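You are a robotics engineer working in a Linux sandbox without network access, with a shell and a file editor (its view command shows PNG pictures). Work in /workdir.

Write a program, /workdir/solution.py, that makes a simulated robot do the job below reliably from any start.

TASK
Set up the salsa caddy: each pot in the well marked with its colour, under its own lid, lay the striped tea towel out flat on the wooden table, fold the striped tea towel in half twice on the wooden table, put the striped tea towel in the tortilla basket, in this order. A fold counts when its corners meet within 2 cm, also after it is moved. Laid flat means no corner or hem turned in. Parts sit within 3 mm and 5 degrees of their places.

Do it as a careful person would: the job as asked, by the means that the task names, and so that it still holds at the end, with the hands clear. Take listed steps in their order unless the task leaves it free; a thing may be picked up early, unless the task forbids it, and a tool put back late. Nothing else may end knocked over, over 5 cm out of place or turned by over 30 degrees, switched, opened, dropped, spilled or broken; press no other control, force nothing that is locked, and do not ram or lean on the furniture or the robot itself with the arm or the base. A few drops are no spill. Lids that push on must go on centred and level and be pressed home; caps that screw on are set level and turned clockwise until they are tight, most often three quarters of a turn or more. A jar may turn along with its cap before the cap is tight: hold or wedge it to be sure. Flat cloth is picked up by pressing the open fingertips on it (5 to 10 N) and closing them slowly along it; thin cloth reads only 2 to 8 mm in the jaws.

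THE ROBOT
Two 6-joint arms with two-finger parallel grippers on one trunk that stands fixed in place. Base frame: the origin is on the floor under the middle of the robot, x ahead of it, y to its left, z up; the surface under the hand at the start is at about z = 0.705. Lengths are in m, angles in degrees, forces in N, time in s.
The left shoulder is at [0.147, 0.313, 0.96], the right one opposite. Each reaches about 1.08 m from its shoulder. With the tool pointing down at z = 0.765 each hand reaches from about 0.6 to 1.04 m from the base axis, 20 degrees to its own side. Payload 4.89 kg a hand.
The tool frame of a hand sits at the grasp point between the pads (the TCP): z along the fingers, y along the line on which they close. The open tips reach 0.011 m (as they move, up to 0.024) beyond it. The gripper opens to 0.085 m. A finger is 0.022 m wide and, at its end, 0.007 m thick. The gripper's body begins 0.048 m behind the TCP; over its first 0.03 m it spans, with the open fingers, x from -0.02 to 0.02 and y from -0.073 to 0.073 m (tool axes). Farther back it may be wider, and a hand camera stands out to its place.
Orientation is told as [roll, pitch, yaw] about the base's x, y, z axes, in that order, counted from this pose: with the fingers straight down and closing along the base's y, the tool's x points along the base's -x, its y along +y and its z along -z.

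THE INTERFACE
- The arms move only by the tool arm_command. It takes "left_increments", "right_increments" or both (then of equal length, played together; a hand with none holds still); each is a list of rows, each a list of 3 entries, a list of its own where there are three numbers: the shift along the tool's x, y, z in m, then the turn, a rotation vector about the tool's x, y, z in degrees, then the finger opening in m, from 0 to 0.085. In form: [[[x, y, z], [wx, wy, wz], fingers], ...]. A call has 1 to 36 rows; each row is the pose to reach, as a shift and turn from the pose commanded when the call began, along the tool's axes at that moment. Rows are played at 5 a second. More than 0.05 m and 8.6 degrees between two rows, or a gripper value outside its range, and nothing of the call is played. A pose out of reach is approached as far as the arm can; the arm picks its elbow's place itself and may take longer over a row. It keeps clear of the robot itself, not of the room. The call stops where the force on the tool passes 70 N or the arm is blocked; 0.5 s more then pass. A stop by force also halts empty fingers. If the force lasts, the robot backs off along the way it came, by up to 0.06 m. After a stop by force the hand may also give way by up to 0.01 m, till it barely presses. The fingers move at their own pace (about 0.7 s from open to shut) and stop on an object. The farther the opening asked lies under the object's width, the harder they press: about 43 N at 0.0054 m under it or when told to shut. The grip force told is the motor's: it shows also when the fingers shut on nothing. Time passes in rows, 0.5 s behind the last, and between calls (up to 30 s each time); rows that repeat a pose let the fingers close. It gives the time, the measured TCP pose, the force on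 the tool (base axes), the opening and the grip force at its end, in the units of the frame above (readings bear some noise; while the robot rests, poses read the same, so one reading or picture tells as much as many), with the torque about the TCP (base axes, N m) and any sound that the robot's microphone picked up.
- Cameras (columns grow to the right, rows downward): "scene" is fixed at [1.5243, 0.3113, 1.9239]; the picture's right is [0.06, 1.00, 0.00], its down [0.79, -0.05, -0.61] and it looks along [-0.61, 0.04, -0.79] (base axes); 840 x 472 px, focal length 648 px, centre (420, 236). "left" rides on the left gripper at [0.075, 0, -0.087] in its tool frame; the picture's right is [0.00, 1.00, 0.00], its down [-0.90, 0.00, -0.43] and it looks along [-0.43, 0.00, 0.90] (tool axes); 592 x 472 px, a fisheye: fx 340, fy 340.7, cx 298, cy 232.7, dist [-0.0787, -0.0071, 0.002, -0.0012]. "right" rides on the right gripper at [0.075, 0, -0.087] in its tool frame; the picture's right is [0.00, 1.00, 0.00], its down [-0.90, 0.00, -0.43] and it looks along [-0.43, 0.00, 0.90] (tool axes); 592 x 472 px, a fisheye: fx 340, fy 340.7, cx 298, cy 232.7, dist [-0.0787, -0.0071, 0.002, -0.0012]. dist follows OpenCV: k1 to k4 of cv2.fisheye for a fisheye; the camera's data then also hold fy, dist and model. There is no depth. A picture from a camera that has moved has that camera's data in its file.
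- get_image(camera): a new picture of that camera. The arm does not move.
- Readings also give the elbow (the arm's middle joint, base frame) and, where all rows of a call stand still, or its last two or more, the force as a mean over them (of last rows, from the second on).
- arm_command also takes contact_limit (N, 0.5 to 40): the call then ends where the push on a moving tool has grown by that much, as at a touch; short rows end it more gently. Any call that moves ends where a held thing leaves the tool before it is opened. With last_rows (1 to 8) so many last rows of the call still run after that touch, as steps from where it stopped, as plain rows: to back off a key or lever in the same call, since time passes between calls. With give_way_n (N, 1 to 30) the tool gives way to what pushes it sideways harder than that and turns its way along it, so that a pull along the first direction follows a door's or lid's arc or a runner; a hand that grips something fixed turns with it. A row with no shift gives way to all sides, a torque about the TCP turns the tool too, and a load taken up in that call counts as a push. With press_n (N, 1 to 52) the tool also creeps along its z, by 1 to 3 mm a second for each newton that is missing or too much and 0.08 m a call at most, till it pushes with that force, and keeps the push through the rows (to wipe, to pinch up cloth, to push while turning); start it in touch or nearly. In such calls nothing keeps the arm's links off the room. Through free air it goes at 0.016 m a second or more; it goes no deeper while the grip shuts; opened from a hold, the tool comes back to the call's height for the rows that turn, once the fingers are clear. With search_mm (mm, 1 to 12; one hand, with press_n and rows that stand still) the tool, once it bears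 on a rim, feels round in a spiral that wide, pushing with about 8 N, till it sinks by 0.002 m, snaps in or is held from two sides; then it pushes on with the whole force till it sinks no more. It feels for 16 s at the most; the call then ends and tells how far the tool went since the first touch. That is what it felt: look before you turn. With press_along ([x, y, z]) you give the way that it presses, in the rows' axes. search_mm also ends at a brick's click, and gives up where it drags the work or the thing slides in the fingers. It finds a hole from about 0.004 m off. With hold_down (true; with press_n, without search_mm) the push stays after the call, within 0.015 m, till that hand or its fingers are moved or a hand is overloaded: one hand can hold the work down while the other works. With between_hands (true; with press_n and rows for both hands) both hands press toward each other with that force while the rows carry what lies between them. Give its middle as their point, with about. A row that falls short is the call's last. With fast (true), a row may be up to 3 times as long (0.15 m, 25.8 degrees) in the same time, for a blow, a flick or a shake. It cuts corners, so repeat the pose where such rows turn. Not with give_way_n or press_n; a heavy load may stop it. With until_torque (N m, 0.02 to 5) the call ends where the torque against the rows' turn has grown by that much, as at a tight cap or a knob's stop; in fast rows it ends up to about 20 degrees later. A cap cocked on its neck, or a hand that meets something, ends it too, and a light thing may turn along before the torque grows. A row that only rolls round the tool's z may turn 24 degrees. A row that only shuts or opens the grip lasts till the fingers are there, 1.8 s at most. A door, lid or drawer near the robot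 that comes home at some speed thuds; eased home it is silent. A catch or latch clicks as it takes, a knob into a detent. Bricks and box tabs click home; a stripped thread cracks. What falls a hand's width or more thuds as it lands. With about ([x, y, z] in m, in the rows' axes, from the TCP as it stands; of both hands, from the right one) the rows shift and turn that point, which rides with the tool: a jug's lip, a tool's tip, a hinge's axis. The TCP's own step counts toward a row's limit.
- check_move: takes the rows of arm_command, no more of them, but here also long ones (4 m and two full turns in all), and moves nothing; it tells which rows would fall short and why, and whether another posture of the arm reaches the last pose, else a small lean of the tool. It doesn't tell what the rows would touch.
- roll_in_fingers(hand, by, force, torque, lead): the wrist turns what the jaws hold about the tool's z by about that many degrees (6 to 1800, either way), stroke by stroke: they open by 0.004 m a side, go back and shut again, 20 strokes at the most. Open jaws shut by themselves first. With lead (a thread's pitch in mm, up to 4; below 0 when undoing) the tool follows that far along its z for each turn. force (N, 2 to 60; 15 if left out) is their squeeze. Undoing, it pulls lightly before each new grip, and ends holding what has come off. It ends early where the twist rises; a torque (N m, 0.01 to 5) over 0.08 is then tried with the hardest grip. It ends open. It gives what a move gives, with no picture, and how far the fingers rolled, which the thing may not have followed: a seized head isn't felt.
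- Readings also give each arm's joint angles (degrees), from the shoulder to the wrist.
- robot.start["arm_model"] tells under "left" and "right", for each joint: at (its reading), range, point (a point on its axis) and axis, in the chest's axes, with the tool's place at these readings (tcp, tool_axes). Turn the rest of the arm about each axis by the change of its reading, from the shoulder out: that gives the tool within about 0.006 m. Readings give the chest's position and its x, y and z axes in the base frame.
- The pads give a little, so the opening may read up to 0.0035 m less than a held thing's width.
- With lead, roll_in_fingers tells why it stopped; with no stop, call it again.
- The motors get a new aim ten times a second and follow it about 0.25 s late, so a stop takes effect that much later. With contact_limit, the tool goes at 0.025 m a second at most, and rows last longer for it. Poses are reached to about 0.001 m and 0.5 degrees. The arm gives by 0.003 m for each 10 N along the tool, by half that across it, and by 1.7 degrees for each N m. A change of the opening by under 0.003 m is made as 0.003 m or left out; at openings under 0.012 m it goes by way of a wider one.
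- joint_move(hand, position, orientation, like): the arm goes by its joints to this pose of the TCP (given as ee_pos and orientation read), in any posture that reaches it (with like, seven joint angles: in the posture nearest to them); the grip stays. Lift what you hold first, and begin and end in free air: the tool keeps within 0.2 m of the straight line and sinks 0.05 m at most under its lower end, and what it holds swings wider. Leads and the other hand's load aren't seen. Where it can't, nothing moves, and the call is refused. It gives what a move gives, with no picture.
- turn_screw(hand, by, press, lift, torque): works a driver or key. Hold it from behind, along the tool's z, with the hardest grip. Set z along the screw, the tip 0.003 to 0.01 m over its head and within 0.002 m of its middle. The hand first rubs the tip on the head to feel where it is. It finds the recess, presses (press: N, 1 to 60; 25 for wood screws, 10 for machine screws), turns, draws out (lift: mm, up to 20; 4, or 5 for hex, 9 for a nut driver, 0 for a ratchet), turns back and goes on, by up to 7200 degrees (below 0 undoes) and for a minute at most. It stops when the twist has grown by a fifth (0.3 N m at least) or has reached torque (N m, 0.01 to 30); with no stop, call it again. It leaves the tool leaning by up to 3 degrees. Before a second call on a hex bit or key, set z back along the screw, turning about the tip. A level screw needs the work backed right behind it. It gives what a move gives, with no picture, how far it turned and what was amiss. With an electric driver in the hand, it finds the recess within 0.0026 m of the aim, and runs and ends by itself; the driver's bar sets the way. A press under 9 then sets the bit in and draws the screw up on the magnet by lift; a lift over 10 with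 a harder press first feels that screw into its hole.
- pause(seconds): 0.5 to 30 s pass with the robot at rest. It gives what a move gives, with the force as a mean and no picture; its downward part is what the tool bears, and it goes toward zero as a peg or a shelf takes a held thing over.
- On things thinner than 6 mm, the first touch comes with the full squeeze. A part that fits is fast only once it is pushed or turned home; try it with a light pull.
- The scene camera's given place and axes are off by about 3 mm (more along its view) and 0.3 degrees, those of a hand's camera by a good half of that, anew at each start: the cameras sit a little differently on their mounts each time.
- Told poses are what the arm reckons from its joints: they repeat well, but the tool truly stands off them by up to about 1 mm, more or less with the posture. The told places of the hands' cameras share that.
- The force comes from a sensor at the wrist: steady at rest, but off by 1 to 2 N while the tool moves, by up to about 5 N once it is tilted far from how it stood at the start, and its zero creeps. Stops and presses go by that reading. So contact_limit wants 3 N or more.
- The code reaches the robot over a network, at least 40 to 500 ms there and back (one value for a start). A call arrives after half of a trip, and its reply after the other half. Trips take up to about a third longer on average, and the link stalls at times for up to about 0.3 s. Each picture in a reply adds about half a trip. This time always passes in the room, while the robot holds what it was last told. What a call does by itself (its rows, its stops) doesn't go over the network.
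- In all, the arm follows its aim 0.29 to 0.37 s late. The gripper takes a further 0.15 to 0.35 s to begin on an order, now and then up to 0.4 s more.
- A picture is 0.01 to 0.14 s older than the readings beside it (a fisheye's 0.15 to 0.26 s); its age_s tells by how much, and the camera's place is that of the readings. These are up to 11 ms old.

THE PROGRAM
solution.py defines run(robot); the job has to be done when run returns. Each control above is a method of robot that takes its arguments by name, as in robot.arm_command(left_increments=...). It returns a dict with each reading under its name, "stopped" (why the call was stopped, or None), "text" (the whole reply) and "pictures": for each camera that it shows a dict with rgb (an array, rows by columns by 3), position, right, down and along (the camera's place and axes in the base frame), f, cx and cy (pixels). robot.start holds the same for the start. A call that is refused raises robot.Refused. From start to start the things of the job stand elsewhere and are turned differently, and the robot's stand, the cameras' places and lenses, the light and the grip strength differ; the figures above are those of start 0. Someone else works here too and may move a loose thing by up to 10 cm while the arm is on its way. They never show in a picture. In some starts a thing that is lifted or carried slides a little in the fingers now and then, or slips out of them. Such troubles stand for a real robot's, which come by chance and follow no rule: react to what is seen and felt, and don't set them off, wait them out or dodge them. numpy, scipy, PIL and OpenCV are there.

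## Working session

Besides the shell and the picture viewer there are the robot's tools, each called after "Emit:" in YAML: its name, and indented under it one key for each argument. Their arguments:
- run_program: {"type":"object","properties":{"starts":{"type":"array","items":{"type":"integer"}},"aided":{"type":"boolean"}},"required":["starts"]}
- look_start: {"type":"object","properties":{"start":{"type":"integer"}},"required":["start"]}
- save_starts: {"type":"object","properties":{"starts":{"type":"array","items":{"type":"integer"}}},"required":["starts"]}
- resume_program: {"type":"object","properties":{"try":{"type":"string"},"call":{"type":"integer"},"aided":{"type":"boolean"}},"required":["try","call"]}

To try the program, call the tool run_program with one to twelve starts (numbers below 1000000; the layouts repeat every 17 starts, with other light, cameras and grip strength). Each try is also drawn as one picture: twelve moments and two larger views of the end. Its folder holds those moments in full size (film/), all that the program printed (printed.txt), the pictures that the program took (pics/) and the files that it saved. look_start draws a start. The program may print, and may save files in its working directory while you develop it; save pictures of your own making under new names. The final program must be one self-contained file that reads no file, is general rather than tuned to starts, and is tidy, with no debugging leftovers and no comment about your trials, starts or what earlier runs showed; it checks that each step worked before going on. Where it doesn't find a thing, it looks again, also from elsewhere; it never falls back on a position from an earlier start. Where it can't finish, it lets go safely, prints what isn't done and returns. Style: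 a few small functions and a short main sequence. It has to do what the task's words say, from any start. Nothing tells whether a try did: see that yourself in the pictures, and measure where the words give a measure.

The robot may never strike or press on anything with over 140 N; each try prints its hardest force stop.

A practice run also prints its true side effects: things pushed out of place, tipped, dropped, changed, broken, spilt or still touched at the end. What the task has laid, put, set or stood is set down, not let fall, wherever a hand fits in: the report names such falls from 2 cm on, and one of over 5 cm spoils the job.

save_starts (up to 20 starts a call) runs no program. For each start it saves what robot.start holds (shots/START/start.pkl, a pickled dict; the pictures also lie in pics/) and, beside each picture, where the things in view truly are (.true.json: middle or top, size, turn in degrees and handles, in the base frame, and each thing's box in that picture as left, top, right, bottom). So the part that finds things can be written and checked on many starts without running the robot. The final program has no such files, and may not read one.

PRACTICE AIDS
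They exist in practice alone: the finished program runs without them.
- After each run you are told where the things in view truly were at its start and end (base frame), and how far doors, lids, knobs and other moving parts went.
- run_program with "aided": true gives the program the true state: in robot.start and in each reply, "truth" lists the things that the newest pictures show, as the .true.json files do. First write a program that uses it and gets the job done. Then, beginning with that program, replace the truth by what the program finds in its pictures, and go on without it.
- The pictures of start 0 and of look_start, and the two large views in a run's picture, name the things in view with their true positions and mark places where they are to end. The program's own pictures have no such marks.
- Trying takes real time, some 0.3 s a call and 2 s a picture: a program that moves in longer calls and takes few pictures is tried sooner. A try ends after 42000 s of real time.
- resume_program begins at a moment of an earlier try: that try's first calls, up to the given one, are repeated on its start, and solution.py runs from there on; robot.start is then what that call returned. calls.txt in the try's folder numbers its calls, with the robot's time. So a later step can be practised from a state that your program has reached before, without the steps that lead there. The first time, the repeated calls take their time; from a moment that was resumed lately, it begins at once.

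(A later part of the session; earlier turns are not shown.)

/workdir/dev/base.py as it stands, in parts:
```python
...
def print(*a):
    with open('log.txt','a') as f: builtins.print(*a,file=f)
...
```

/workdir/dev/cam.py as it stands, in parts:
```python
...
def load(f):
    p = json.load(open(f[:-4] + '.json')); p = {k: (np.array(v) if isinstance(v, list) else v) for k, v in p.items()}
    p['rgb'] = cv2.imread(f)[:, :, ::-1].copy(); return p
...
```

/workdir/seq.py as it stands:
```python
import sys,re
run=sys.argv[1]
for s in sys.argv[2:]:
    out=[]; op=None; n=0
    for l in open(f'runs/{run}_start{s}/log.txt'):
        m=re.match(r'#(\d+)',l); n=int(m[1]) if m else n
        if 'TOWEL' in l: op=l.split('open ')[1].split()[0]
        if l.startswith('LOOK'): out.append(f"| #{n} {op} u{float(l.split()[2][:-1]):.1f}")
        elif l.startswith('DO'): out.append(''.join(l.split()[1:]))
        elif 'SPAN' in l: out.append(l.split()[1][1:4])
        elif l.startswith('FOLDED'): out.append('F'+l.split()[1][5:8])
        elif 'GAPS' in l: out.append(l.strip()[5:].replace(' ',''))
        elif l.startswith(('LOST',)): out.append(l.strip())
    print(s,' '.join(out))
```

```bash
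cd /workdir; ls runs | tail -40; nproc
```

```text
078_start39
079_start39
080_start86
080_start87
080_start88
080_start89
080_start90
080_start91
080_start92
080_start93
080_start94
080_start95
080_start96
080_start97
081_start96
082_start96
083_start96
084_start96
085_start93
086_start93
087_start39
088_start39
089_start138
089_start139
089_start140
089_start141
089_start142
089_start143
089_start144
089_start145
089_start146
089_start147
089_start148
089_start149
090_start139
091_start139
092_start139
093_start139
094_start139
095_start139
2
```

```bash
cd /workdir; python3 seq.py 089 138 139 140 141 142 143 144 145 146 147 148 149; cat t54.py; cat t58.py
```

```text
138 | #118 0.18 u22.1 open .35 .34 | #169 0.61 u11.3 hem1.0 .33 | #183 0.96 u1.8 hem-1.0 .34 | #197 0.98 u0.6 F [8,5,316,314,321,309] F [14,8,7,5,15,7] F [12,6,9,6,15,5] | #294 0.26 u21.3 open .32 .44 | #337 0.58 u22.7 hem1.0 .29 | #351 0.98 u1.4 hem1.0 .34 | #365 0.98 u1.1 hem1.0 .34 | #379 0.98 u1.1 stroke1 | #384 0.98 u0.8 F [23,9,314,309,308,315] LOST IN FOLD F [65,43,30,112,70,73] LOST FOLD | #433 0.23 u21.8 open
139 | #114 0.22 u21.9 open .44 | #139 0.57 u16.1 hem1.0 .34 | #153 0.99 u1.0 F [4,2,315,316,316,315] F [22,12,5,33,12,24] LOST FOLD | #204 0.27 u21.3 open .44 | #229 0.55 u552.5 hem1.0 .34 | #243 0.99 u0.8 F [4,11,312,318,321,309] F [180,160,45,27,201,137] LOST FOLD | #292 0.35 u19.2 open .43 | #317 0.39 u17.6 open .39 | #342 0.75 u10.1 hem1.0 .34 | #356 0.98 u1.0 F [4,7,314,314,313,315] F [10,11,2,19,13,12] F [7,14,1,16,14,7]
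140 | #126 0.21 u22.5 open .37 .42 | #164 0.53 u13.3 open .41 | #189 0.55 u12.7 hem1.0 .34 | #203 0.97 u0.8 F [16,11,316,313,326,303] F [5,5,5,10,6,10] F [5,15,3,17,16,8] | #300 0.27 u20.7 open .37 .39 | #338 0.59 u16.6 hem1.0 .34 | #352 0.79 u7.0 hem-1.0 .34 | #366 0.98 u0.7 F [2,15,317,318,318,316] F [7,14,28,19,25,24] LOST FOLD | #409 0.27 u20.8 open .44 | #434 0.57 u208.1 hem1.0 .33 | #448 0.93 u1.6 hem1.0 .33 | #462 0.97 u2.5 hem1.0 .33
141 
142 | #126 0.2 u22.1 open .21 .40 | #169 0.42 u16.2 hem1.0 .33 | #183 0.55 u12.4 hem-1.0 .34 | #197 0.99 u0.8 F [8,8,315,315,323,307] F [10,5,6,10,11,9] LOST FOLD | #248 0.26 u21.0 open .44 | #273 0.58 u45.2 hem1.0 .31 | #287 0.83 u8.4 hem-1.0 .34 | #301 0.93 u2.7 hem1.0 .31 | #315 0.93 u5.4 hem-1.0 .34 | #329 0.93 u2.9 hem1.0 .31 | #343 0.94 u5.5 hem1.0 .28 | #357 0.89 u6.0 hem-1.0 .34 | #371 0.94 u3.2 hem1.0 .31 | #385 0.94 u1.7 open .44 | #410 0.53 u13.3 hem1.0 .33 | #424 0.98 u1.0 hem1.0 .34 | #438 0.95 u1.0 hem1.0 .34 | #452 0.96 u0.7
143 | #112 0.21 u22.4 open .43 | #137 0.42 u17.7 open .4 | #162 0.53 u13.1 hem-1.0 .25 | #176 0.51 u17.2 open .37 .35 | #214 0.66 u13.4 hem1.0 .25 | #228 0.82 u7.5 hem-1.0 .34 | #242 0.94 u2.6 hem-1.0 .34 | #256 0.95 u2.2 hem-1.0 .34 | #270 0.93 u2.0 hem-1.0 .34 | #284 0.96 u2.2 hem-1.0 .34 | #298 0.92 u2.7 hem-1.0 .34 | #312 0.96 u2.4 hem-1.0 .34 | #326 0.94 u2.3 open .44 | #351 0.57 u12.1 hem1.0 .30 | #365 0.8 u5.8 hem-1.0 .31 | #379 0.94 u2.1 hem1.0 .34 | #393 0.98 u1.2 stroke1 | #398 0.98 u1.4 hem1.0 .34 | #412 0.98 u1.4 hem-1.0 .34 | #426 0.98 u1.0 F [15,18,302,312,318,297]
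144 | #114 0.2 u23.1 open .35 .43 | #157 0.64 u11.0 hem1.0 .34 | #171 1.0 u0.8 F [1,4,315,314,315,314] F [18,14,3,28,13,19] LOST FOLD | #222 0.26 u21.5 open .44 | #247 0.52 u35.1 hem1.0 .34 | #261 0.96 u1.9 hem1.0 .33 | #275 0.99 u2.1 hem-1.0 .34 | #289 0.98 u1.3 hem-1.0 .34 | #303 0.98 u1.3 hem-1.0 .34 | #317 1.0 u1.0 hem-1.0 .34 | #331 0.98 u1.2 stroke1 | #336 0.98 u1.1 hem1.0 .34 | #350 1.0 u0.8 F [2,6,315,318,320,313] F [18,6,22,8,19,13] LOST FOLD | #401 0.27 u21.0 open .44 | #426 0.52 u13.9 hem1.0 .21 | #440 0.62 u11.1 hem-1.0
145 | #132 0.24 u21.0 open .33 .43 | #175 0.56 u28.5 hem1.0 .35 | #189 0.92 u3.0 hem1.0 .34 | #203 0.94 u4.4 hem-1.0 .34 | #217 0.99 u1.1 stroke1 | #222 1.0 u0.7 F [4,5,316,316,320,312] F [7,10,9,11,14,7] F [6,16,4,11,12,9] LOST FOLD | #315 0.21 u22.2 open .20 .37 | #358 0.5 u14.7 hem1.0 .34 | #372 0.97 u1.1 hem1.0 .34 | #386 0.97 u0.7 F [9,7,316,315,323,308] F [8,4,4,10,4,11] F [8,5,2,10,5,9]
146 | #138 0.21 u22.7 open .34 .44 | #181 0.58 u11.9 hem1.0 .34 | #195 0.98 u1.6 hem-1.0 .34 | #209 0.95 u1.6 hem1.0 .34 | #223 0.98 u0.8 F [4,3,315,315,315,315] F [4,6,4,5,5,8] LOST FOLD | #299 0.13 u24.8 open LOST | #322 0.13 u25.1 open .17 .24 | #370 0.48 u14.6 hem1.0 .34 | #384 0.97 u1.7 hem1.0 .33 | #398 0.96 u3.5 hem-1.0 .34 | #412 0.97 u2.5 stroke1 | #417 0.98 u1.8 hem-1.0 .34 | #431 0.98 u1.9 hem1.0 .33
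147 | #135 0.22 u22.1 open .35 .42 | #173 0.6 u33.9 hem1.0 .34 | #187 0.99 u0.6 F [9,5,316,317,313,320] F [16,16,5,32,17,18] LOST FOLD | #238 0.27 u21.5 open .19 .21 | #286 0.32 u19.8 open .35 .39 | #324 0.52 u16.6 open .44 | #349 0.49 u14.7 hem1.0 .33 | #363 0.86 u5.4 hem-1.0 .33 | #377 0.96 u2.4 hem1.0 .33 | #391 0.98 u1.4 hem1.0 .33 | #405 0.97 u2.8 hem1.0 .31 | #419 0.95 u2.4 hem1.0 .3 | #433 0.96 u2.5 stroke1 | #438 0.98 u0.9
148 | #111 0.19 u23.1 open .34 .41 | #149 0.53 u13.6 hem1.0 .30 | #163 0.77 u9.6 hem-1.0 .34 | #177 0.96 u1.0 hem1.0 .34 | #191 0.99 u1.4 stroke1 | #196 0.99 u1.5 hem1.0 .34 | #210 0.99 u0.9 F [2,10,305,312,312,306] F [24,9,14,35,15,29] LOST FOLD | #261 0.26 u21.4 open .44 | #286 0.57 u12.7 hem1.0 .34 | #300 1.0 u1.6 hem-1.0 .34 | #314 0.98 u1.5 hem-1.0 .34 | #328 0.99 u1.3 stroke1 | #333 1.0 u1.4 hem-1.0 .34 | #347 1.0 u2.1 hem1.0 .34 | #361 0.99 u1.5 stroke1 | #366 0.99 u1.8 hem-1.0 .34 | #380 0.99 u1.5 open .40 | #405 0.58 u11.9 hem1.0 .28 | #419 0.93 u3.6 hem-1.0 .34 | #433 0.97 u1.5 hem1.0 .34 | #447 0.98 u1.9 stroke1 | #452 0.98 u1.9 hem-1.0 .33
149 | #128 0.21 u22.7 open .36 .39 | #171 0.54 u13.2 hem1.0 .29 | #185 0.78 u7.3 hem1.0 .31 | #199 0.95 u1.4 hem-1.0 .34 | #213 0.99 u0.8 F [8,3,318,315,321,312] F [15,7,5,11,12,12] F [14,6,5,15,12,14] | #310 0.26 u20.4 open .26 .33 | #358 0.52 u15.7 open .44 | #383 0.56 u17.6 hem1.0 .33 | #397 0.94 u2.0 hem-1.0 .34 | #411 0.99 u0.8 F [9,5,316,315,321,310] F [21,7,8,12,14,14] LOST FOLD | #462 0.26 u21.2 open .44
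exec(open('t50.py').read().split("def cases")[0])
run=sys.argv[1]; ims=[]
for a in sys.argv[2:]:
    s,*ns=a.split(':'); E=events(run,s); d=f'runs/{run}_start{s}'; g=colour_gains(load(f'{d}/pics/000_left.png'))
    for n in map(int,ns):
        i=[k for k,(l,p,m) in enumerate(E) if p and m==n][0]; pic=balanced(load(E[i][1]),g)
        x,y,_=pic['position']; G=Grid((x-.13,x+.3),(y-.29,y+.29),.002); F=Grid((x-.13,x+.3),(y-.29,y+.29),.0016)
        im=sample(pic,F.points(TABLE+.002))[0][...,::-1].clip(0,255).astype(np.uint8).copy()
        U=lambda p: tuple(int(v) for v in ((np.asarray(p)[:2]-F.origin)/F.cell)[::-1])
        T=[t for t in truth(run,s,n) if 'towel' in t['name']]
        if T:
            for k,c in enumerate(T[0]['own_corners']): cv2.circle(im,U(c),3,(0,160,0),-1); cv2.putText(im,str(k),U(np.add(c,.004)),0,.4,(0,110,0))
        seen=0
        for l,p,m in E[i+1:]:
            if l.startswith('LOOK') and seen: break
            seen|=l.startswith('LOOK')
            if "'contact_limit': 4" in l: cv2.circle(im,U(pos(l)),5,(255,0,0),2)
            if 'SPAN' in l or 'GRIP' in l: break
        cv2.putText(im,f'{s}#{n}',(2,14),0,.5,(0,0,0)); ims.append(im[:265,:360])
ims+=[0*ims[0]]*(-len(ims)%4); cv2.imwrite('viz/a.png',np.vstack([np.hstack(ims[i:i+4]) for i in range(0,len(ims),4)]))
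import sys,glob,re,json,numpy as np
def C(l): return np.array(json.loads(re.search(r'(\[\[.*\]\])',l)[1]))
def P(l): return np.array(json.loads(re.search(r' [lr] (\[.*?\])',l)[1]))
I=lambda v: str(np.rint(1000*np.asarray(v)).astype(int).tolist()).replace(' ','')
sides=lambda c: I([np.linalg.norm((c[i]-c[(i+1)%4])[:2]) for i in range(4)])
for run in sys.argv[1:]:
  for d in sorted(glob.glob(f'runs/{run}_start*')):
    try: L=open(d+'/log.txt').read().split('\n')
    except: continue
    last=None; st=0
    for i,l in enumerate(L):
        if 'TOWEL' in l: last=C(l)
        m=re.match(r'#(\d+) t=\S+ ([lr]) ',l)
        if m: n=int(m[1])
        if l.startswith('LOOK'):
            if st: print(out,'->',sides(last),'z',I(last[k,2]-.705),'moved',I((last[k]-c[k])[:2]),I((last[(k+2)%4]-c[(k+2)%4])[:2]),l[5:].split('] [')[1]); st=0
            look=l
        if l.startswith('DO stroke'): st=1; c=last; n0=n
        if st==1 and m and 'contact_limit' in l:
            k=np.linalg.norm((c-P(l))[:,:2],axis=1).argmin(); st=2
            out=f"{d[5:8]}:{d.split('start')[1]}#{n0} c{k} {'far' if c[k,0]>c[:,0].mean() else 'near'} {look[5:].split('] [')[1]} {sides(c)} z{I(c[k,2]-.705)} hand z{I(P(l)[2]-.705)} {'STOP' if 'stopped' in l else ''} F{re.search(r'F=(\S+)',l)[1]}"
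```

```bash
cd /workdir; for r in 049 075 080 089; do for d in runs/${r}_start*; do grep -o '^#[0-9]* t=[0-9]*/[0-9]*' $d/log.txt | tail -1 | tr '\n' ' '; done; echo; done; for s in 138 139 141 149; do grep -B3 -A1 'MISSING \[\]' runs/089_start$s/log.txt | grep -o '^#[0-9]* t=[0-9]*/[0-9]*'; done; ls runs/089_start141 runs/089_start149 | head -60
```

```text
#303 t=668/6002 #265 t=704/6017 #356 t=763/6007 #327 t=750/6009 #294 t=675/6052 #279 t=723/6004 #328 t=752/6044 #297 t=652/6006 #254 t=622/4879 #299 t=790/6015 #298 t=659/6005 #325 t=716/5840 
#430 t=1028/6013 #450 t=1073/6003 #458 t=1022/6001 #387 t=926/6017 #436 t=980/6000 #436 t=1028/6003 #468 t=1024/6025 #447 t=1062/6006 #455 t=1004/6009 #506 t=1059/6009 #442 t=1086/6020 #450 t=992/5750 
#254 t=589/6001 #235 t=523/6005 #257 t=605/6017 #247 t=554/6028 #232 t=527/6061 #221 t=521/5998 #262 t=589/6004 #227 t=547/6019 #292 t=605/6069 #257 t=578/6002 #267 t=601/6024 #214 t=518/5124 
#443 t=1048/9030 #431 t=957/8414 #474 t=967/9003 #182 t=283/1272 #460 t=956/9044 #450 t=965/8998 #447 t=1000/9027 #461 t=937/8453 #441 t=985/9007 #445 t=944/9016 #461 t=1010/9052 #483 t=999/9006 
#105 t=212/749
#101 t=186/705
#115 t=197/717
runs/089_start141:
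calls.txt
film
film.png
log.txt
pics
printed.txt
solution.py
truth003.json
truth005.json
truth007.json
truth013.json
truth020.json
truth022.json
truth028.json
truth056.json
truth058.json
truth064.json
truth073.json
truth075.json
truth081.json
truth088.json
truth090.json
truth096.json
truth098.json
truth100.json
truth102.json
truth104.json
truth106.json
truth108.json
truth114.json
truth118.json
truth120.json
truth122.json
truth124.json
truth126.json
truth132.json
truth160.json
truth162.json
truth169.json
truth171.json
truth173.json
truth175.json
truth177.json
truth179.json
truth181.json

runs/089_start149:
calls.txt
film
film.png
log.txt
pics
printed.txt
solution.py
truth003.json
truth005.json
truth007.json
truth013.json
truth015.json
```

```bash
cd /workdir; grep -v TOWEL runs/089_start141/log.txt | cut -c1-260 | awk '/^#8[0-9] /{p=1} p' | head -50; echo; grep -n -i 'left the\|leaves\|slip' runs/089_start*/log.txt | cut -c1-330
```

```text
#80 t=128/545 l [0.4728,0.5271,0.8401] o=[0.0,-0.1,89.9] F=[0.3,0.6,-0.2] w=0.0161 g=18.8  
#81 PIC left
   aim [-0.0002, 0.0005, -0.0246] [0.016, -0.026, 1.0] [0.0026, -0.0024, 0.0027] 0.97
#82 t=130/556 l [0.475,0.449,0.8121] o=[0.0,-0.1,89.9] F=[-0.1,0.2,0.0] w=0.0161 g=18.9  
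#83 t=132/568 l [0.4748,0.4489,0.8016] o=[0.0,-0.1,89.9] F=[0.5,0.1,0.9] w=0.0161 g=19.1 {'contact_limit': 4} stopped in row 9 (left hand): the force on the tool changed by as much as was asked; the commanded pose now lies on the row's line,as far along as th
#84 t=134/575 l [0.4749,0.4489,0.8015] o=[-0.1,-0.1,89.9] F=[-1.3,0.0,8.3] w=0.0161 g=19.0  
   insert [-0.0005, -0.0002, 0.0013] [-1.8, -0.1, 7.4] [-0.07, 0.03, 0.01]
#85 t=136/583 l [0.4749,0.4489,0.8015] o=[0.0,-0.1,89.9] F=[-0.1,0.7,0.4] w=0.0316 g=0.0  
#86 t=137/590 l [0.4751,0.449,0.8684] o=[0.0,0.1,89.8] F=[-0.2,0.5,-0.1] w=0.0848 g=0.1  
#87 t=141/599 l [0.5679,0.5223,1.0504] o=[-0.1,0.1,0.2] F=[-0.2,0.6,-0.2] w=0.0848 g=0.1  
#88 PIC left
   shown lid red [-0.0, -0.0, 0.005] 0.58 False
   shown pot yellow [0.0, -0.002, 0.002] 0.7 True
   shown pot green [0.001, -0.0, 0.0] 0.71 True
MISSING [('lid', 'yellow'), ('lid', 'green')]
#89 t=144/610 l [0.5655,0.661,0.8531] o=[-0.2,0.2,0.2] F=[-0.6,0.5,0.4] w=0.0848 g=0.1  
#90 PIC left
#91 t=145/617 l [0.5634,0.6854,0.7945] o=[-19.6,-1.3,0.2] F=[-0.8,-0.3,0.6] w=0.0499 g=0.0  
#92 t=148/625 l [0.5647,0.6698,0.7518] o=[-19.5,-1.3,0.3] F=[-0.8,-0.1,0.6] w=0.0496 g=0.0 {'contact_limit': 6} 
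#93 t=150/634 l [0.5647,0.6701,0.7519] o=[-19.5,-1.3,0.3] F=[-0.5,0.5,0.9] w=0.0156 g=20.1  
#94 t=152/643 l [0.5647,0.6693,0.8404] o=[0.0,0.1,0.1] F=[0.2,0.4,0.2] w=0.0072 g=0.1  stopped in row 4 (left hand): the held thing left the tool; the commanded pose is now the measured one
#95 t=154/650 l [0.568,0.5241,1.0504] o=[0.1,0.0,0.1] F=[-0.8,0.5,0.0] w=0.0072 g=0.1  
#96 PIC left
   shown lid red [-0.001, 0.001, 0.004] 0.65 False
   shown pot yellow [-0.0, -0.001, 0.003] 0.69 True
   shown pot green [-0.0, 0.001, 0.0] 0.75 True
MISSING [('lid', 'yellow'), ('lid', 'green')]
#97 t=156/659 l [0.6887,0.5219,1.0503] o=[0.0,0.2,0.1] F=[0.2,0.4,0.3] w=0.0072 g=0.2  
#98 PIC left
#99 t=158/669 l [0.5686,0.3225,1.05] o=[0.0,0.0,0.1] F=[-0.6,0.3,0.2] w=0.0072 g=0.1  
#100 PIC left
#101 t=161/679 l [0.5683,0.7225,1.0494] o=[-0.2,0.1,0.1] F=[-0.6,0.0,0.3] w=0.0072 g=0.1  
#102 PIC left
#103 t=163/686 l [0.4481,0.5222,1.0497] o=[0.0,0.0,0.1] F=[-0.2,0.7,0.4] w=0.0072 g=0.0  
#104 PIC left
#105 t=166/695 l [0.5642,0.8005,0.8518] o=[-0.2,0.0,15.1] F=[-0.2,-0.1,0.6] w=0.0852 g=0.1  
#106 PIC left
#107 t=169/705 l [0.5643,0.8004,0.8518] o=[-0.1,-0.1,-75.1] F=[-0.4,0.4,0.6] w=0.0852 g=0.1  
#108 PIC left
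#109 t=173/714 l [0.564,0.7943,0.8063] o=[-0.2,-0.1,15.1] F=[-0.6,0.5,0.5] w=0.0496 g=0.1  
#110 t=176/720 l [0.5639,0.7943,0.7617] o=[-0.3,-0.1,15.0] F=[-0.6,0.4,0.4] w=0.0496 g=0.1 {'contact_limit': 6} 
#111 t=178/727 l [0.5639,0.7945,0.7629] o=[0.2,-0.1,15.1] F=[-0.6,-0.3,3.4] w=0.0149 g=18.6  
#112 t=180/733 l [0.5639,0.7947,0.8405] o=[0.0,0.2,15.1] F=[-0.2,0.9,-0.3] w=0.0108 g=15.2  
#113 t=183/741 l [0.4738,0.5968,0.8399] o=[-0.1,0.0,90.2] F=[-0.3,0.4,0.1] w=0.0108 g=14.5  
#114 PIC left
   aim [0.0001, -0.0025, -0.0262] [-0.031, 0.087, 0.996] [0.0023, -0.0035, 0.0021] 0.95
#115 t=184/748 l [0.474,0.5967,0.8399] o=[-0.1,0.0,90.2] F=[-0.2,0.6,0.9] w=0.0319 g=0.0  
#116 t=186/753 l [0.4738,0.5965,0.9104] o=[0.0,0.0,90.2] F=[0.0,0.0,0.2] w=0.0852 g=0.1  
#117 t=190/759 l [0.5686,0.5221,1.05] o=[0.0,-0.2,-0.1] F=[-0.2,0.4,0.5] w=0.0852 g=0.1  
#118 PIC left

runs/089_start138/log.txt:884:#421 t=987/8609 l [0.5189,0.268,0.921] o=[0.0,12.0,41.0] F=[0.4,0.4,0.6] w=0.0022 g=33.9  stopped in row 14 (right hand): the held thing left the tool; the commanded pose is now the measured one
runs/089_start138/log.txt:885:#421 t=987/8609 r [0.3733,0.14,0.9201] o=[0.1,0.3,41.0] F=[0.2,0.2,-0.3] w=0.0 g=27.5  stopped in row 14 (right hand): the held thing left the tool; the commanded pose is now the measured one
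runs/089_start141/log.txt:126:#94 t=152/643 l [0.5647,0.6693,0.8404] o=[0.0,0.1,0.1] F=[0.2,0.4,0.2] w=0.0072 g=0.1  stopped in row 4 (left hand): the held thing left the tool; the commanded pose is now the measured one
runs/089_start149/log.txt:43:#35 t=58/218 l [0.8169,0.4456,0.8295] o=[0.0,0.1,4.1] F=[-0.3,-0.2,-0.4] w=0.0476 g=0.0  stopped in row 1 (left hand): the held thing left the tool; the commanded pose is now the measured one
```

```bash
cd /workdir; cat m.py; ls runs/089_start141/pics | head -70 | tr '\n' ' '; python3 - <<'E'
import json
for n in (90,96,106,118,181):
    for t in json.load(open(f'/workdir/runs/089_start141/truth{n:03d}.json')):
        if 'lid' in t['name'] or n==96: print(n,t)
E
sed -n 36,60p runs/089_start149/log.txt | grep -v TOWEL | cut -c1-200; cat runs/089_start141/printed.txt | tail -5
```

```text
import sys,cv2,numpy as np,glob
# m.py out cols height files...
out,cols,h=sys.argv[1],int(sys.argv[2]),int(sys.argv[3])
ims=[]
for f in sys.argv[4:]:
    a=cv2.imread(f); a=cv2.resize(a,(int(a.shape[1]*h/a.shape[0]),h),interpolation=cv2.INTER_AREA)
    p=f.split('/'); cv2.putText(a,(p[1].split('_')[-1][5:]+':' if p[0]=='runs' else '')+p[-1][:-4],(4,14),0,.45,(0,255,255),1); ims.append(a)
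rows=[np.hstack(ims[i:i+cols]) for i in range(0,len(ims),cols)]
w=max(r.shape[1] for r in rows)
cv2.imwrite(out,np.vstack([np.pad(r,((0,0),(0,w-r.shape[1]),(0,0))) for r in rows]))
000_left.json 000_left.png 000_right.json 000_right.png 000_scene.json 000_scene.png 003_left.json 003_left.png 005_left.json 005_left.png 008_left.json 008_left.png 015_left.json 015_left.png 025_left.json 025_left.png 027_left.json 027_left.png 035_left.json 035_left.png 070_left.json 070_left.png 072_left.json 072_left.png 080_left.json 080_left.png 091_left.json 091_left.png 093_left.json 093_left.png 100_left.json 100_left.png 109_left.json 109_left.png 112_left.json 112_left.png 119_left.json 119_left.png 121_left.json 121_left.png 123_left.json 123_left.png 126_left.json 126_left.png 128_left.json 128_left.png 130_left.json 130_left.png 132_left.json 132_left.png 140_left.json 140_left.png 144_left.json 144_left.png 146_left.json 146_left.png 149_left.json 149_left.png 151_left.json 151_left.png 153_left.json 153_left.png 160_left.json 160_left.png 191_left.json 191_left.png 193_left.json 193_left.png 201_left.json 201_left.png 90 {'name': 'salsa lid', 'centre': [0.574, 0.394, 0.726], 'size': [0.054, 0.054, 0.029], 'yaw': -50.0, 'tilt': 19, 'foot_top_z': [0.7, 0.752]}
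90 {'name': 'salsa lid', 'centre': [0.568, 0.658, 0.726], 'size': [0.054, 0.054, 0.029], 'yaw': 167.0, 'tilt': 21, 'foot_top_z': [0.701, 0.752]}
90 {'name': 'salsa lid', 'centre': [0.474, 0.452, 0.773], 'size': [0.054, 0.054, 0.029], 'yaw': -39.0, 'tilt': 0, 'foot_top_z': [0.759, 0.788]}
96 {'name': 'salsa pot', 'centre': [0.475, 0.591, 0.741], 'size': [0.054, 0.054, 0.048], 'yaw': 176.0, 'tilt': 0, 'foot_top_z': [0.717, 0.765]}
96 {'name': 'salsa lid', 'centre': [0.574, 0.394, 0.726], 'size': [0.054, 0.054, 0.029], 'yaw': -50.0, 'tilt': 19, 'foot_top_z': [0.7, 0.752]}
96 {'name': 'salsa pot', 'centre': [0.476, 0.521, 0.741], 'size': [0.054, 0.054, 0.048], 'yaw': 12.0, 'tilt': 0, 'foot_top_z': [0.717, 0.765]}
96 {'name': 'salsa lid', 'centre': [0.565, 0.788, 0.719], 'size': [0.054, 0.054, 0.029], 'yaw': -174.0, 'tilt': 138, 'foot_top_z': [0.69, 0.748]}
96 {'name': 'salsa pot', 'centre': [0.475, 0.451, 0.741], 'size': [0.054, 0.054, 0.048], 'yaw': -145.0, 'tilt': 0, 'foot_top_z': [0.717, 0.765]}
96 {'name': 'salsa lid', 'centre': [0.474, 0.452, 0.773], 'size': [0.054, 0.054, 0.029], 'yaw': -39.0, 'tilt': 0, 'foot_top_z': [0.759, 0.788]}
96 {'name': 'striped tea towel', 'centre': [0.519, 0.18, 0.73], 'corners': [[0.494, 0.3, 0.706], [0.447, 0.235, 0.75], [0.531, 0.019, 0.706], [0.585, 0.042, 0.713]], 'top_z': 0.782, 'own_corners': [[0.504, 0.141, 0.706], [0.494, 0.3, 0.706], [0.535, 0.242, 0.706], [0.531, 0.019, 0.706]], 'lies_open': 0.22}
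96 {'name': 'wooden table', 'top': [0.686, -0.136, 0.705], 'size': [0.7, 2.319], 'yaw': 0.0}
96 {'name': 'tortilla basket', 'top': [0.79, 0.19, 0.709], 'size': [0.278, 0.214], 'yaw': -87.0}
96 {'name': 'coffee mill crank', 'centre': [0.69, -0.337, 0.903], 'handles': [[0.69, -0.355, 0.921]], 'moves': 'turns', 'axis': [0.0, 0.0, -1.0], 'pivot': [0.69, -0.27, 0.875], 'now': 0.0, 'shut_open': [0.0, 360.0]}
96 {'name': 'salsa pot board', 'centre': [0.635, 0.531, 0.709], 'size': [0.245, 0.18, 0.009], 'yaw': -87.0, 'tilt': 0, 'foot_top_z': [0.705, 0.714]}
96 {'name': 'salsa caddy', 'centre': [0.467, 0.521, 0.717], 'size': [0.215, 0.094, 0.024], 'yaw': -90.0, 'tilt': 0, 'foot_top_z': [0.705, 0.729]}
96 {'name': 'teal gym shorts', 'centre': [0.47, -0.283, 0.74], 'corners': [[0.519, -0.162, 0.707], [0.391, -0.164, 0.709], [0.43, -0.398, 0.706], [0.56, -0.352, 0.748]], 'top_z': 0.827, 'own_corners': [[0.519, -0.294, 0.706], [0.514, -0.177, 0.706], [0.403, -0.164, 0.71], [0.38, -0.312, 0.707]], 'lies_open': 0.18, 'neck': [0.449, -0.206, 0.706]}
96 {'name': 'coffee mill', 'centre': [0.69, -0.27, 0.788], 'size': [0.14, 0.14, 0.166], 'yaw': -90.0, 'tilt': 0, 'foot_top_z': [0.705, 0.871]}
96 {'name': 'coffee mill drawer', 'centre': [0.668, -0.27, 0.737], 'handles': [[0.609, -0.27, 0.742]], 'moves': 'slides', 'axis': [-1.0, 0.0, 0.0], 'now': 0.0, 'shut_open': [0.0, 0.075]}
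106 {'name': 'salsa lid', 'centre': [0.574, 0.394, 0.726], 'size': [0.054, 0.054, 0.029], 'yaw': -50.0, 'tilt': 19, 'foot_top_z': [0.7, 0.752]}
106 {'name': 'salsa lid', 'centre': [0.565, 0.788, 0.719], 'size': [0.054, 0.054, 0.029], 'yaw': -174.0, 'tilt': 138, 'foot_top_z': [0.69, 0.748]}
106 {'name': 'salsa lid', 'centre': [0.474, 0.452, 0.773], 'size': [0.054, 0.054, 0.029], 'yaw': -39.0, 'tilt': 0, 'foot_top_z': [0.759, 0.788]}
118 {'name': 'salsa lid', 'centre': [0.574, 0.394, 0.726], 'size': [0.054, 0.054, 0.029], 'yaw': -50.0, 'tilt': 19, 'foot_top_z': [0.7, 0.752]}
118 {'name': 'salsa lid', 'centre': [0.491, 0.594, 0.761], 'size': [0.054, 0.054, 0.029], 'yaw': -141.0, 'tilt': 180, 'foot_top_z': [0.747, 0.776]}
118 {'name': 'salsa lid', 'centre': [0.474, 0.452, 0.773], 'size': [0.054, 0.054, 0.029], 'yaw': -39.0, 'tilt': 0, 'foot_top_z': [0.759, 0.788]}
181 {'name': 'salsa lid', 'centre': [0.574, 0.394, 0.726], 'size': [0.054, 0.054, 0.029], 'yaw': -50.0, 'tilt': 19, 'foot_top_z': [0.7, 0.752]}
181 {'name': 'salsa lid', 'centre': [0.476, 0.575, 0.764], 'size': [0.054, 0.054, 0.029], 'yaw': 8.0, 'tilt': 154, 'foot_top_z': [0.737, 0.792]}
181 {'name': 'salsa lid', 'centre': [0.475, 0.451, 0.773], 'size': [0.054, 0.054, 0.029], 'yaw': -39.0, 'tilt': 0, 'foot_top_z': [0.759, 0.788]}
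MISSING [('pot', 'yellow'), ('pot', 'green'), ('lid', 'red'), ('lid', 'yellow'), ('lid', 'green')]
#29 t=50/188 l [0.8256,0.4424,0.8614] o=[-0.1,0.4,0.1] F=[-0.1,-0.5,-0.5] w=0.0847 g=0.0  
#30 PIC left
#31 t=51/194 l [0.8262,0.4256,0.8016] o=[14.1,-0.2,0.2] F=[-0.3,-0.2,-0.1] w=0.0847 g=0.1  
#32 t=54/199 l [0.8257,0.437,0.7574] o=[14.1,-0.2,0.1] F=[-0.7,0.1,0.0] w=0.0847 g=0.0 {'contact_limit': 6} 
#33 t=56/209 l [0.8257,0.4366,0.7575] o=[14.6,-0.3,0.1] F=[-0.5,-0.2,-0.3] w=0.0536 g=23.5  
#34 t=57/214 l [0.8265,0.4371,0.8301] o=[0.1,0.2,0.1] F=[0.5,-1.1,-0.6] w=0.0536 g=0.2  
#35 t=58/218 l [0.8169,0.4456,0.8295] o=[0.0,0.1,4.1] F=[-0.3,-0.2,-0.4] w=0.0476 g=0.0  stopped in row 1 (left hand): the held thing left the tool; the commanded pose is now the measured one
#36 t=59/222 l [0.8171,0.4455,0.8295] o=[0.0,0.1,4.1] F=[0.1,0.0,-0.4] w=0.0696 g=0.0  
#37 t=61/227 l [0.8167,0.4453,0.8993] o=[0.1,-0.1,4.1] F=[0.3,0.1,0.1] w=0.0853 g=0.0  
#38 t=63/232 l [0.7209,0.5698,1.0497] o=[0.0,-0.3,-0.1] F=[0.2,0.7,-0.5] w=0.0853 g=0.3  
#39 PIC left
   shown pot red [0.0, 0.0, 0.004] 0.73 True
MISSING [('pot', 'yellow'), ('pot', 'green'), ('lid', 'red'), ('lid', 'yellow'), ('lid', 'green')]
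#40 t=66/242 l [0.8291,0.4388,0.8612] o=[0.1,0.0,-0.1] F=[0.0,-0.5,-0.8] w=0.0853 g=0.0  
#41 PIC left
#42 t=68/247 l [0.8303,0.423,0.8019] o=[11.8,-0.3,0.0] F=[-0.7,-0.1,-0.5] w=0.0853 g=0.1  
#43 t=71/255 l [0.8309,0.4322,0.7579] o=[11.8,-0.3,0.0] F=[-0.2,-0.5,-0.3] w=0.0853 g=0.1 {'contact_limit': 6} 
#44 t=74/262 l [0.831,0.432,0.7578] o=[11.9,-0.4,0.0] F=[-0.8,-0.7,1.6] w=0.0539 g=23.8  
#45 t=75/268 l [0.831,0.4317,0.8294] o=[0.1,0.2,-0.1] F=[0.4,-0.6,-2.0] w=0.0539 g=23.6  
#46 t=78/279 l [0.6241,0.6466,0.83] o=[0.0,0.0,90.1] F=[0.2,-0.8,-0.8] w=0.0539 g=24.1  
#47 PIC left
   aim [-0.0007, 0.0003, -0.0232] [0.01, -0.005, 1.0] [0.0004, -0.001, 0.0007] 1.0
#48 t=80/288 l [0.6255,0.5697,0.782] o=[0.0,-0.1,90.0] F=[-0.4,-0.7,-0.9] w=0.0539 g=23.5  
#49 t=83/300 l [0.6257,0.5702,0.7656] o=[-0.1,-0.1,90.0] F=[-0.1,-0.1,-0.4] w=0.0539 g=24.2 {'contact_limit': 4} stopped in row 12 (left hand): the force on the tool changed by as much as was asked; t
Stopped because the green pot is not to be seen. Not done: set up the salsa caddy; lay out, fold and stow the tea towel.
```

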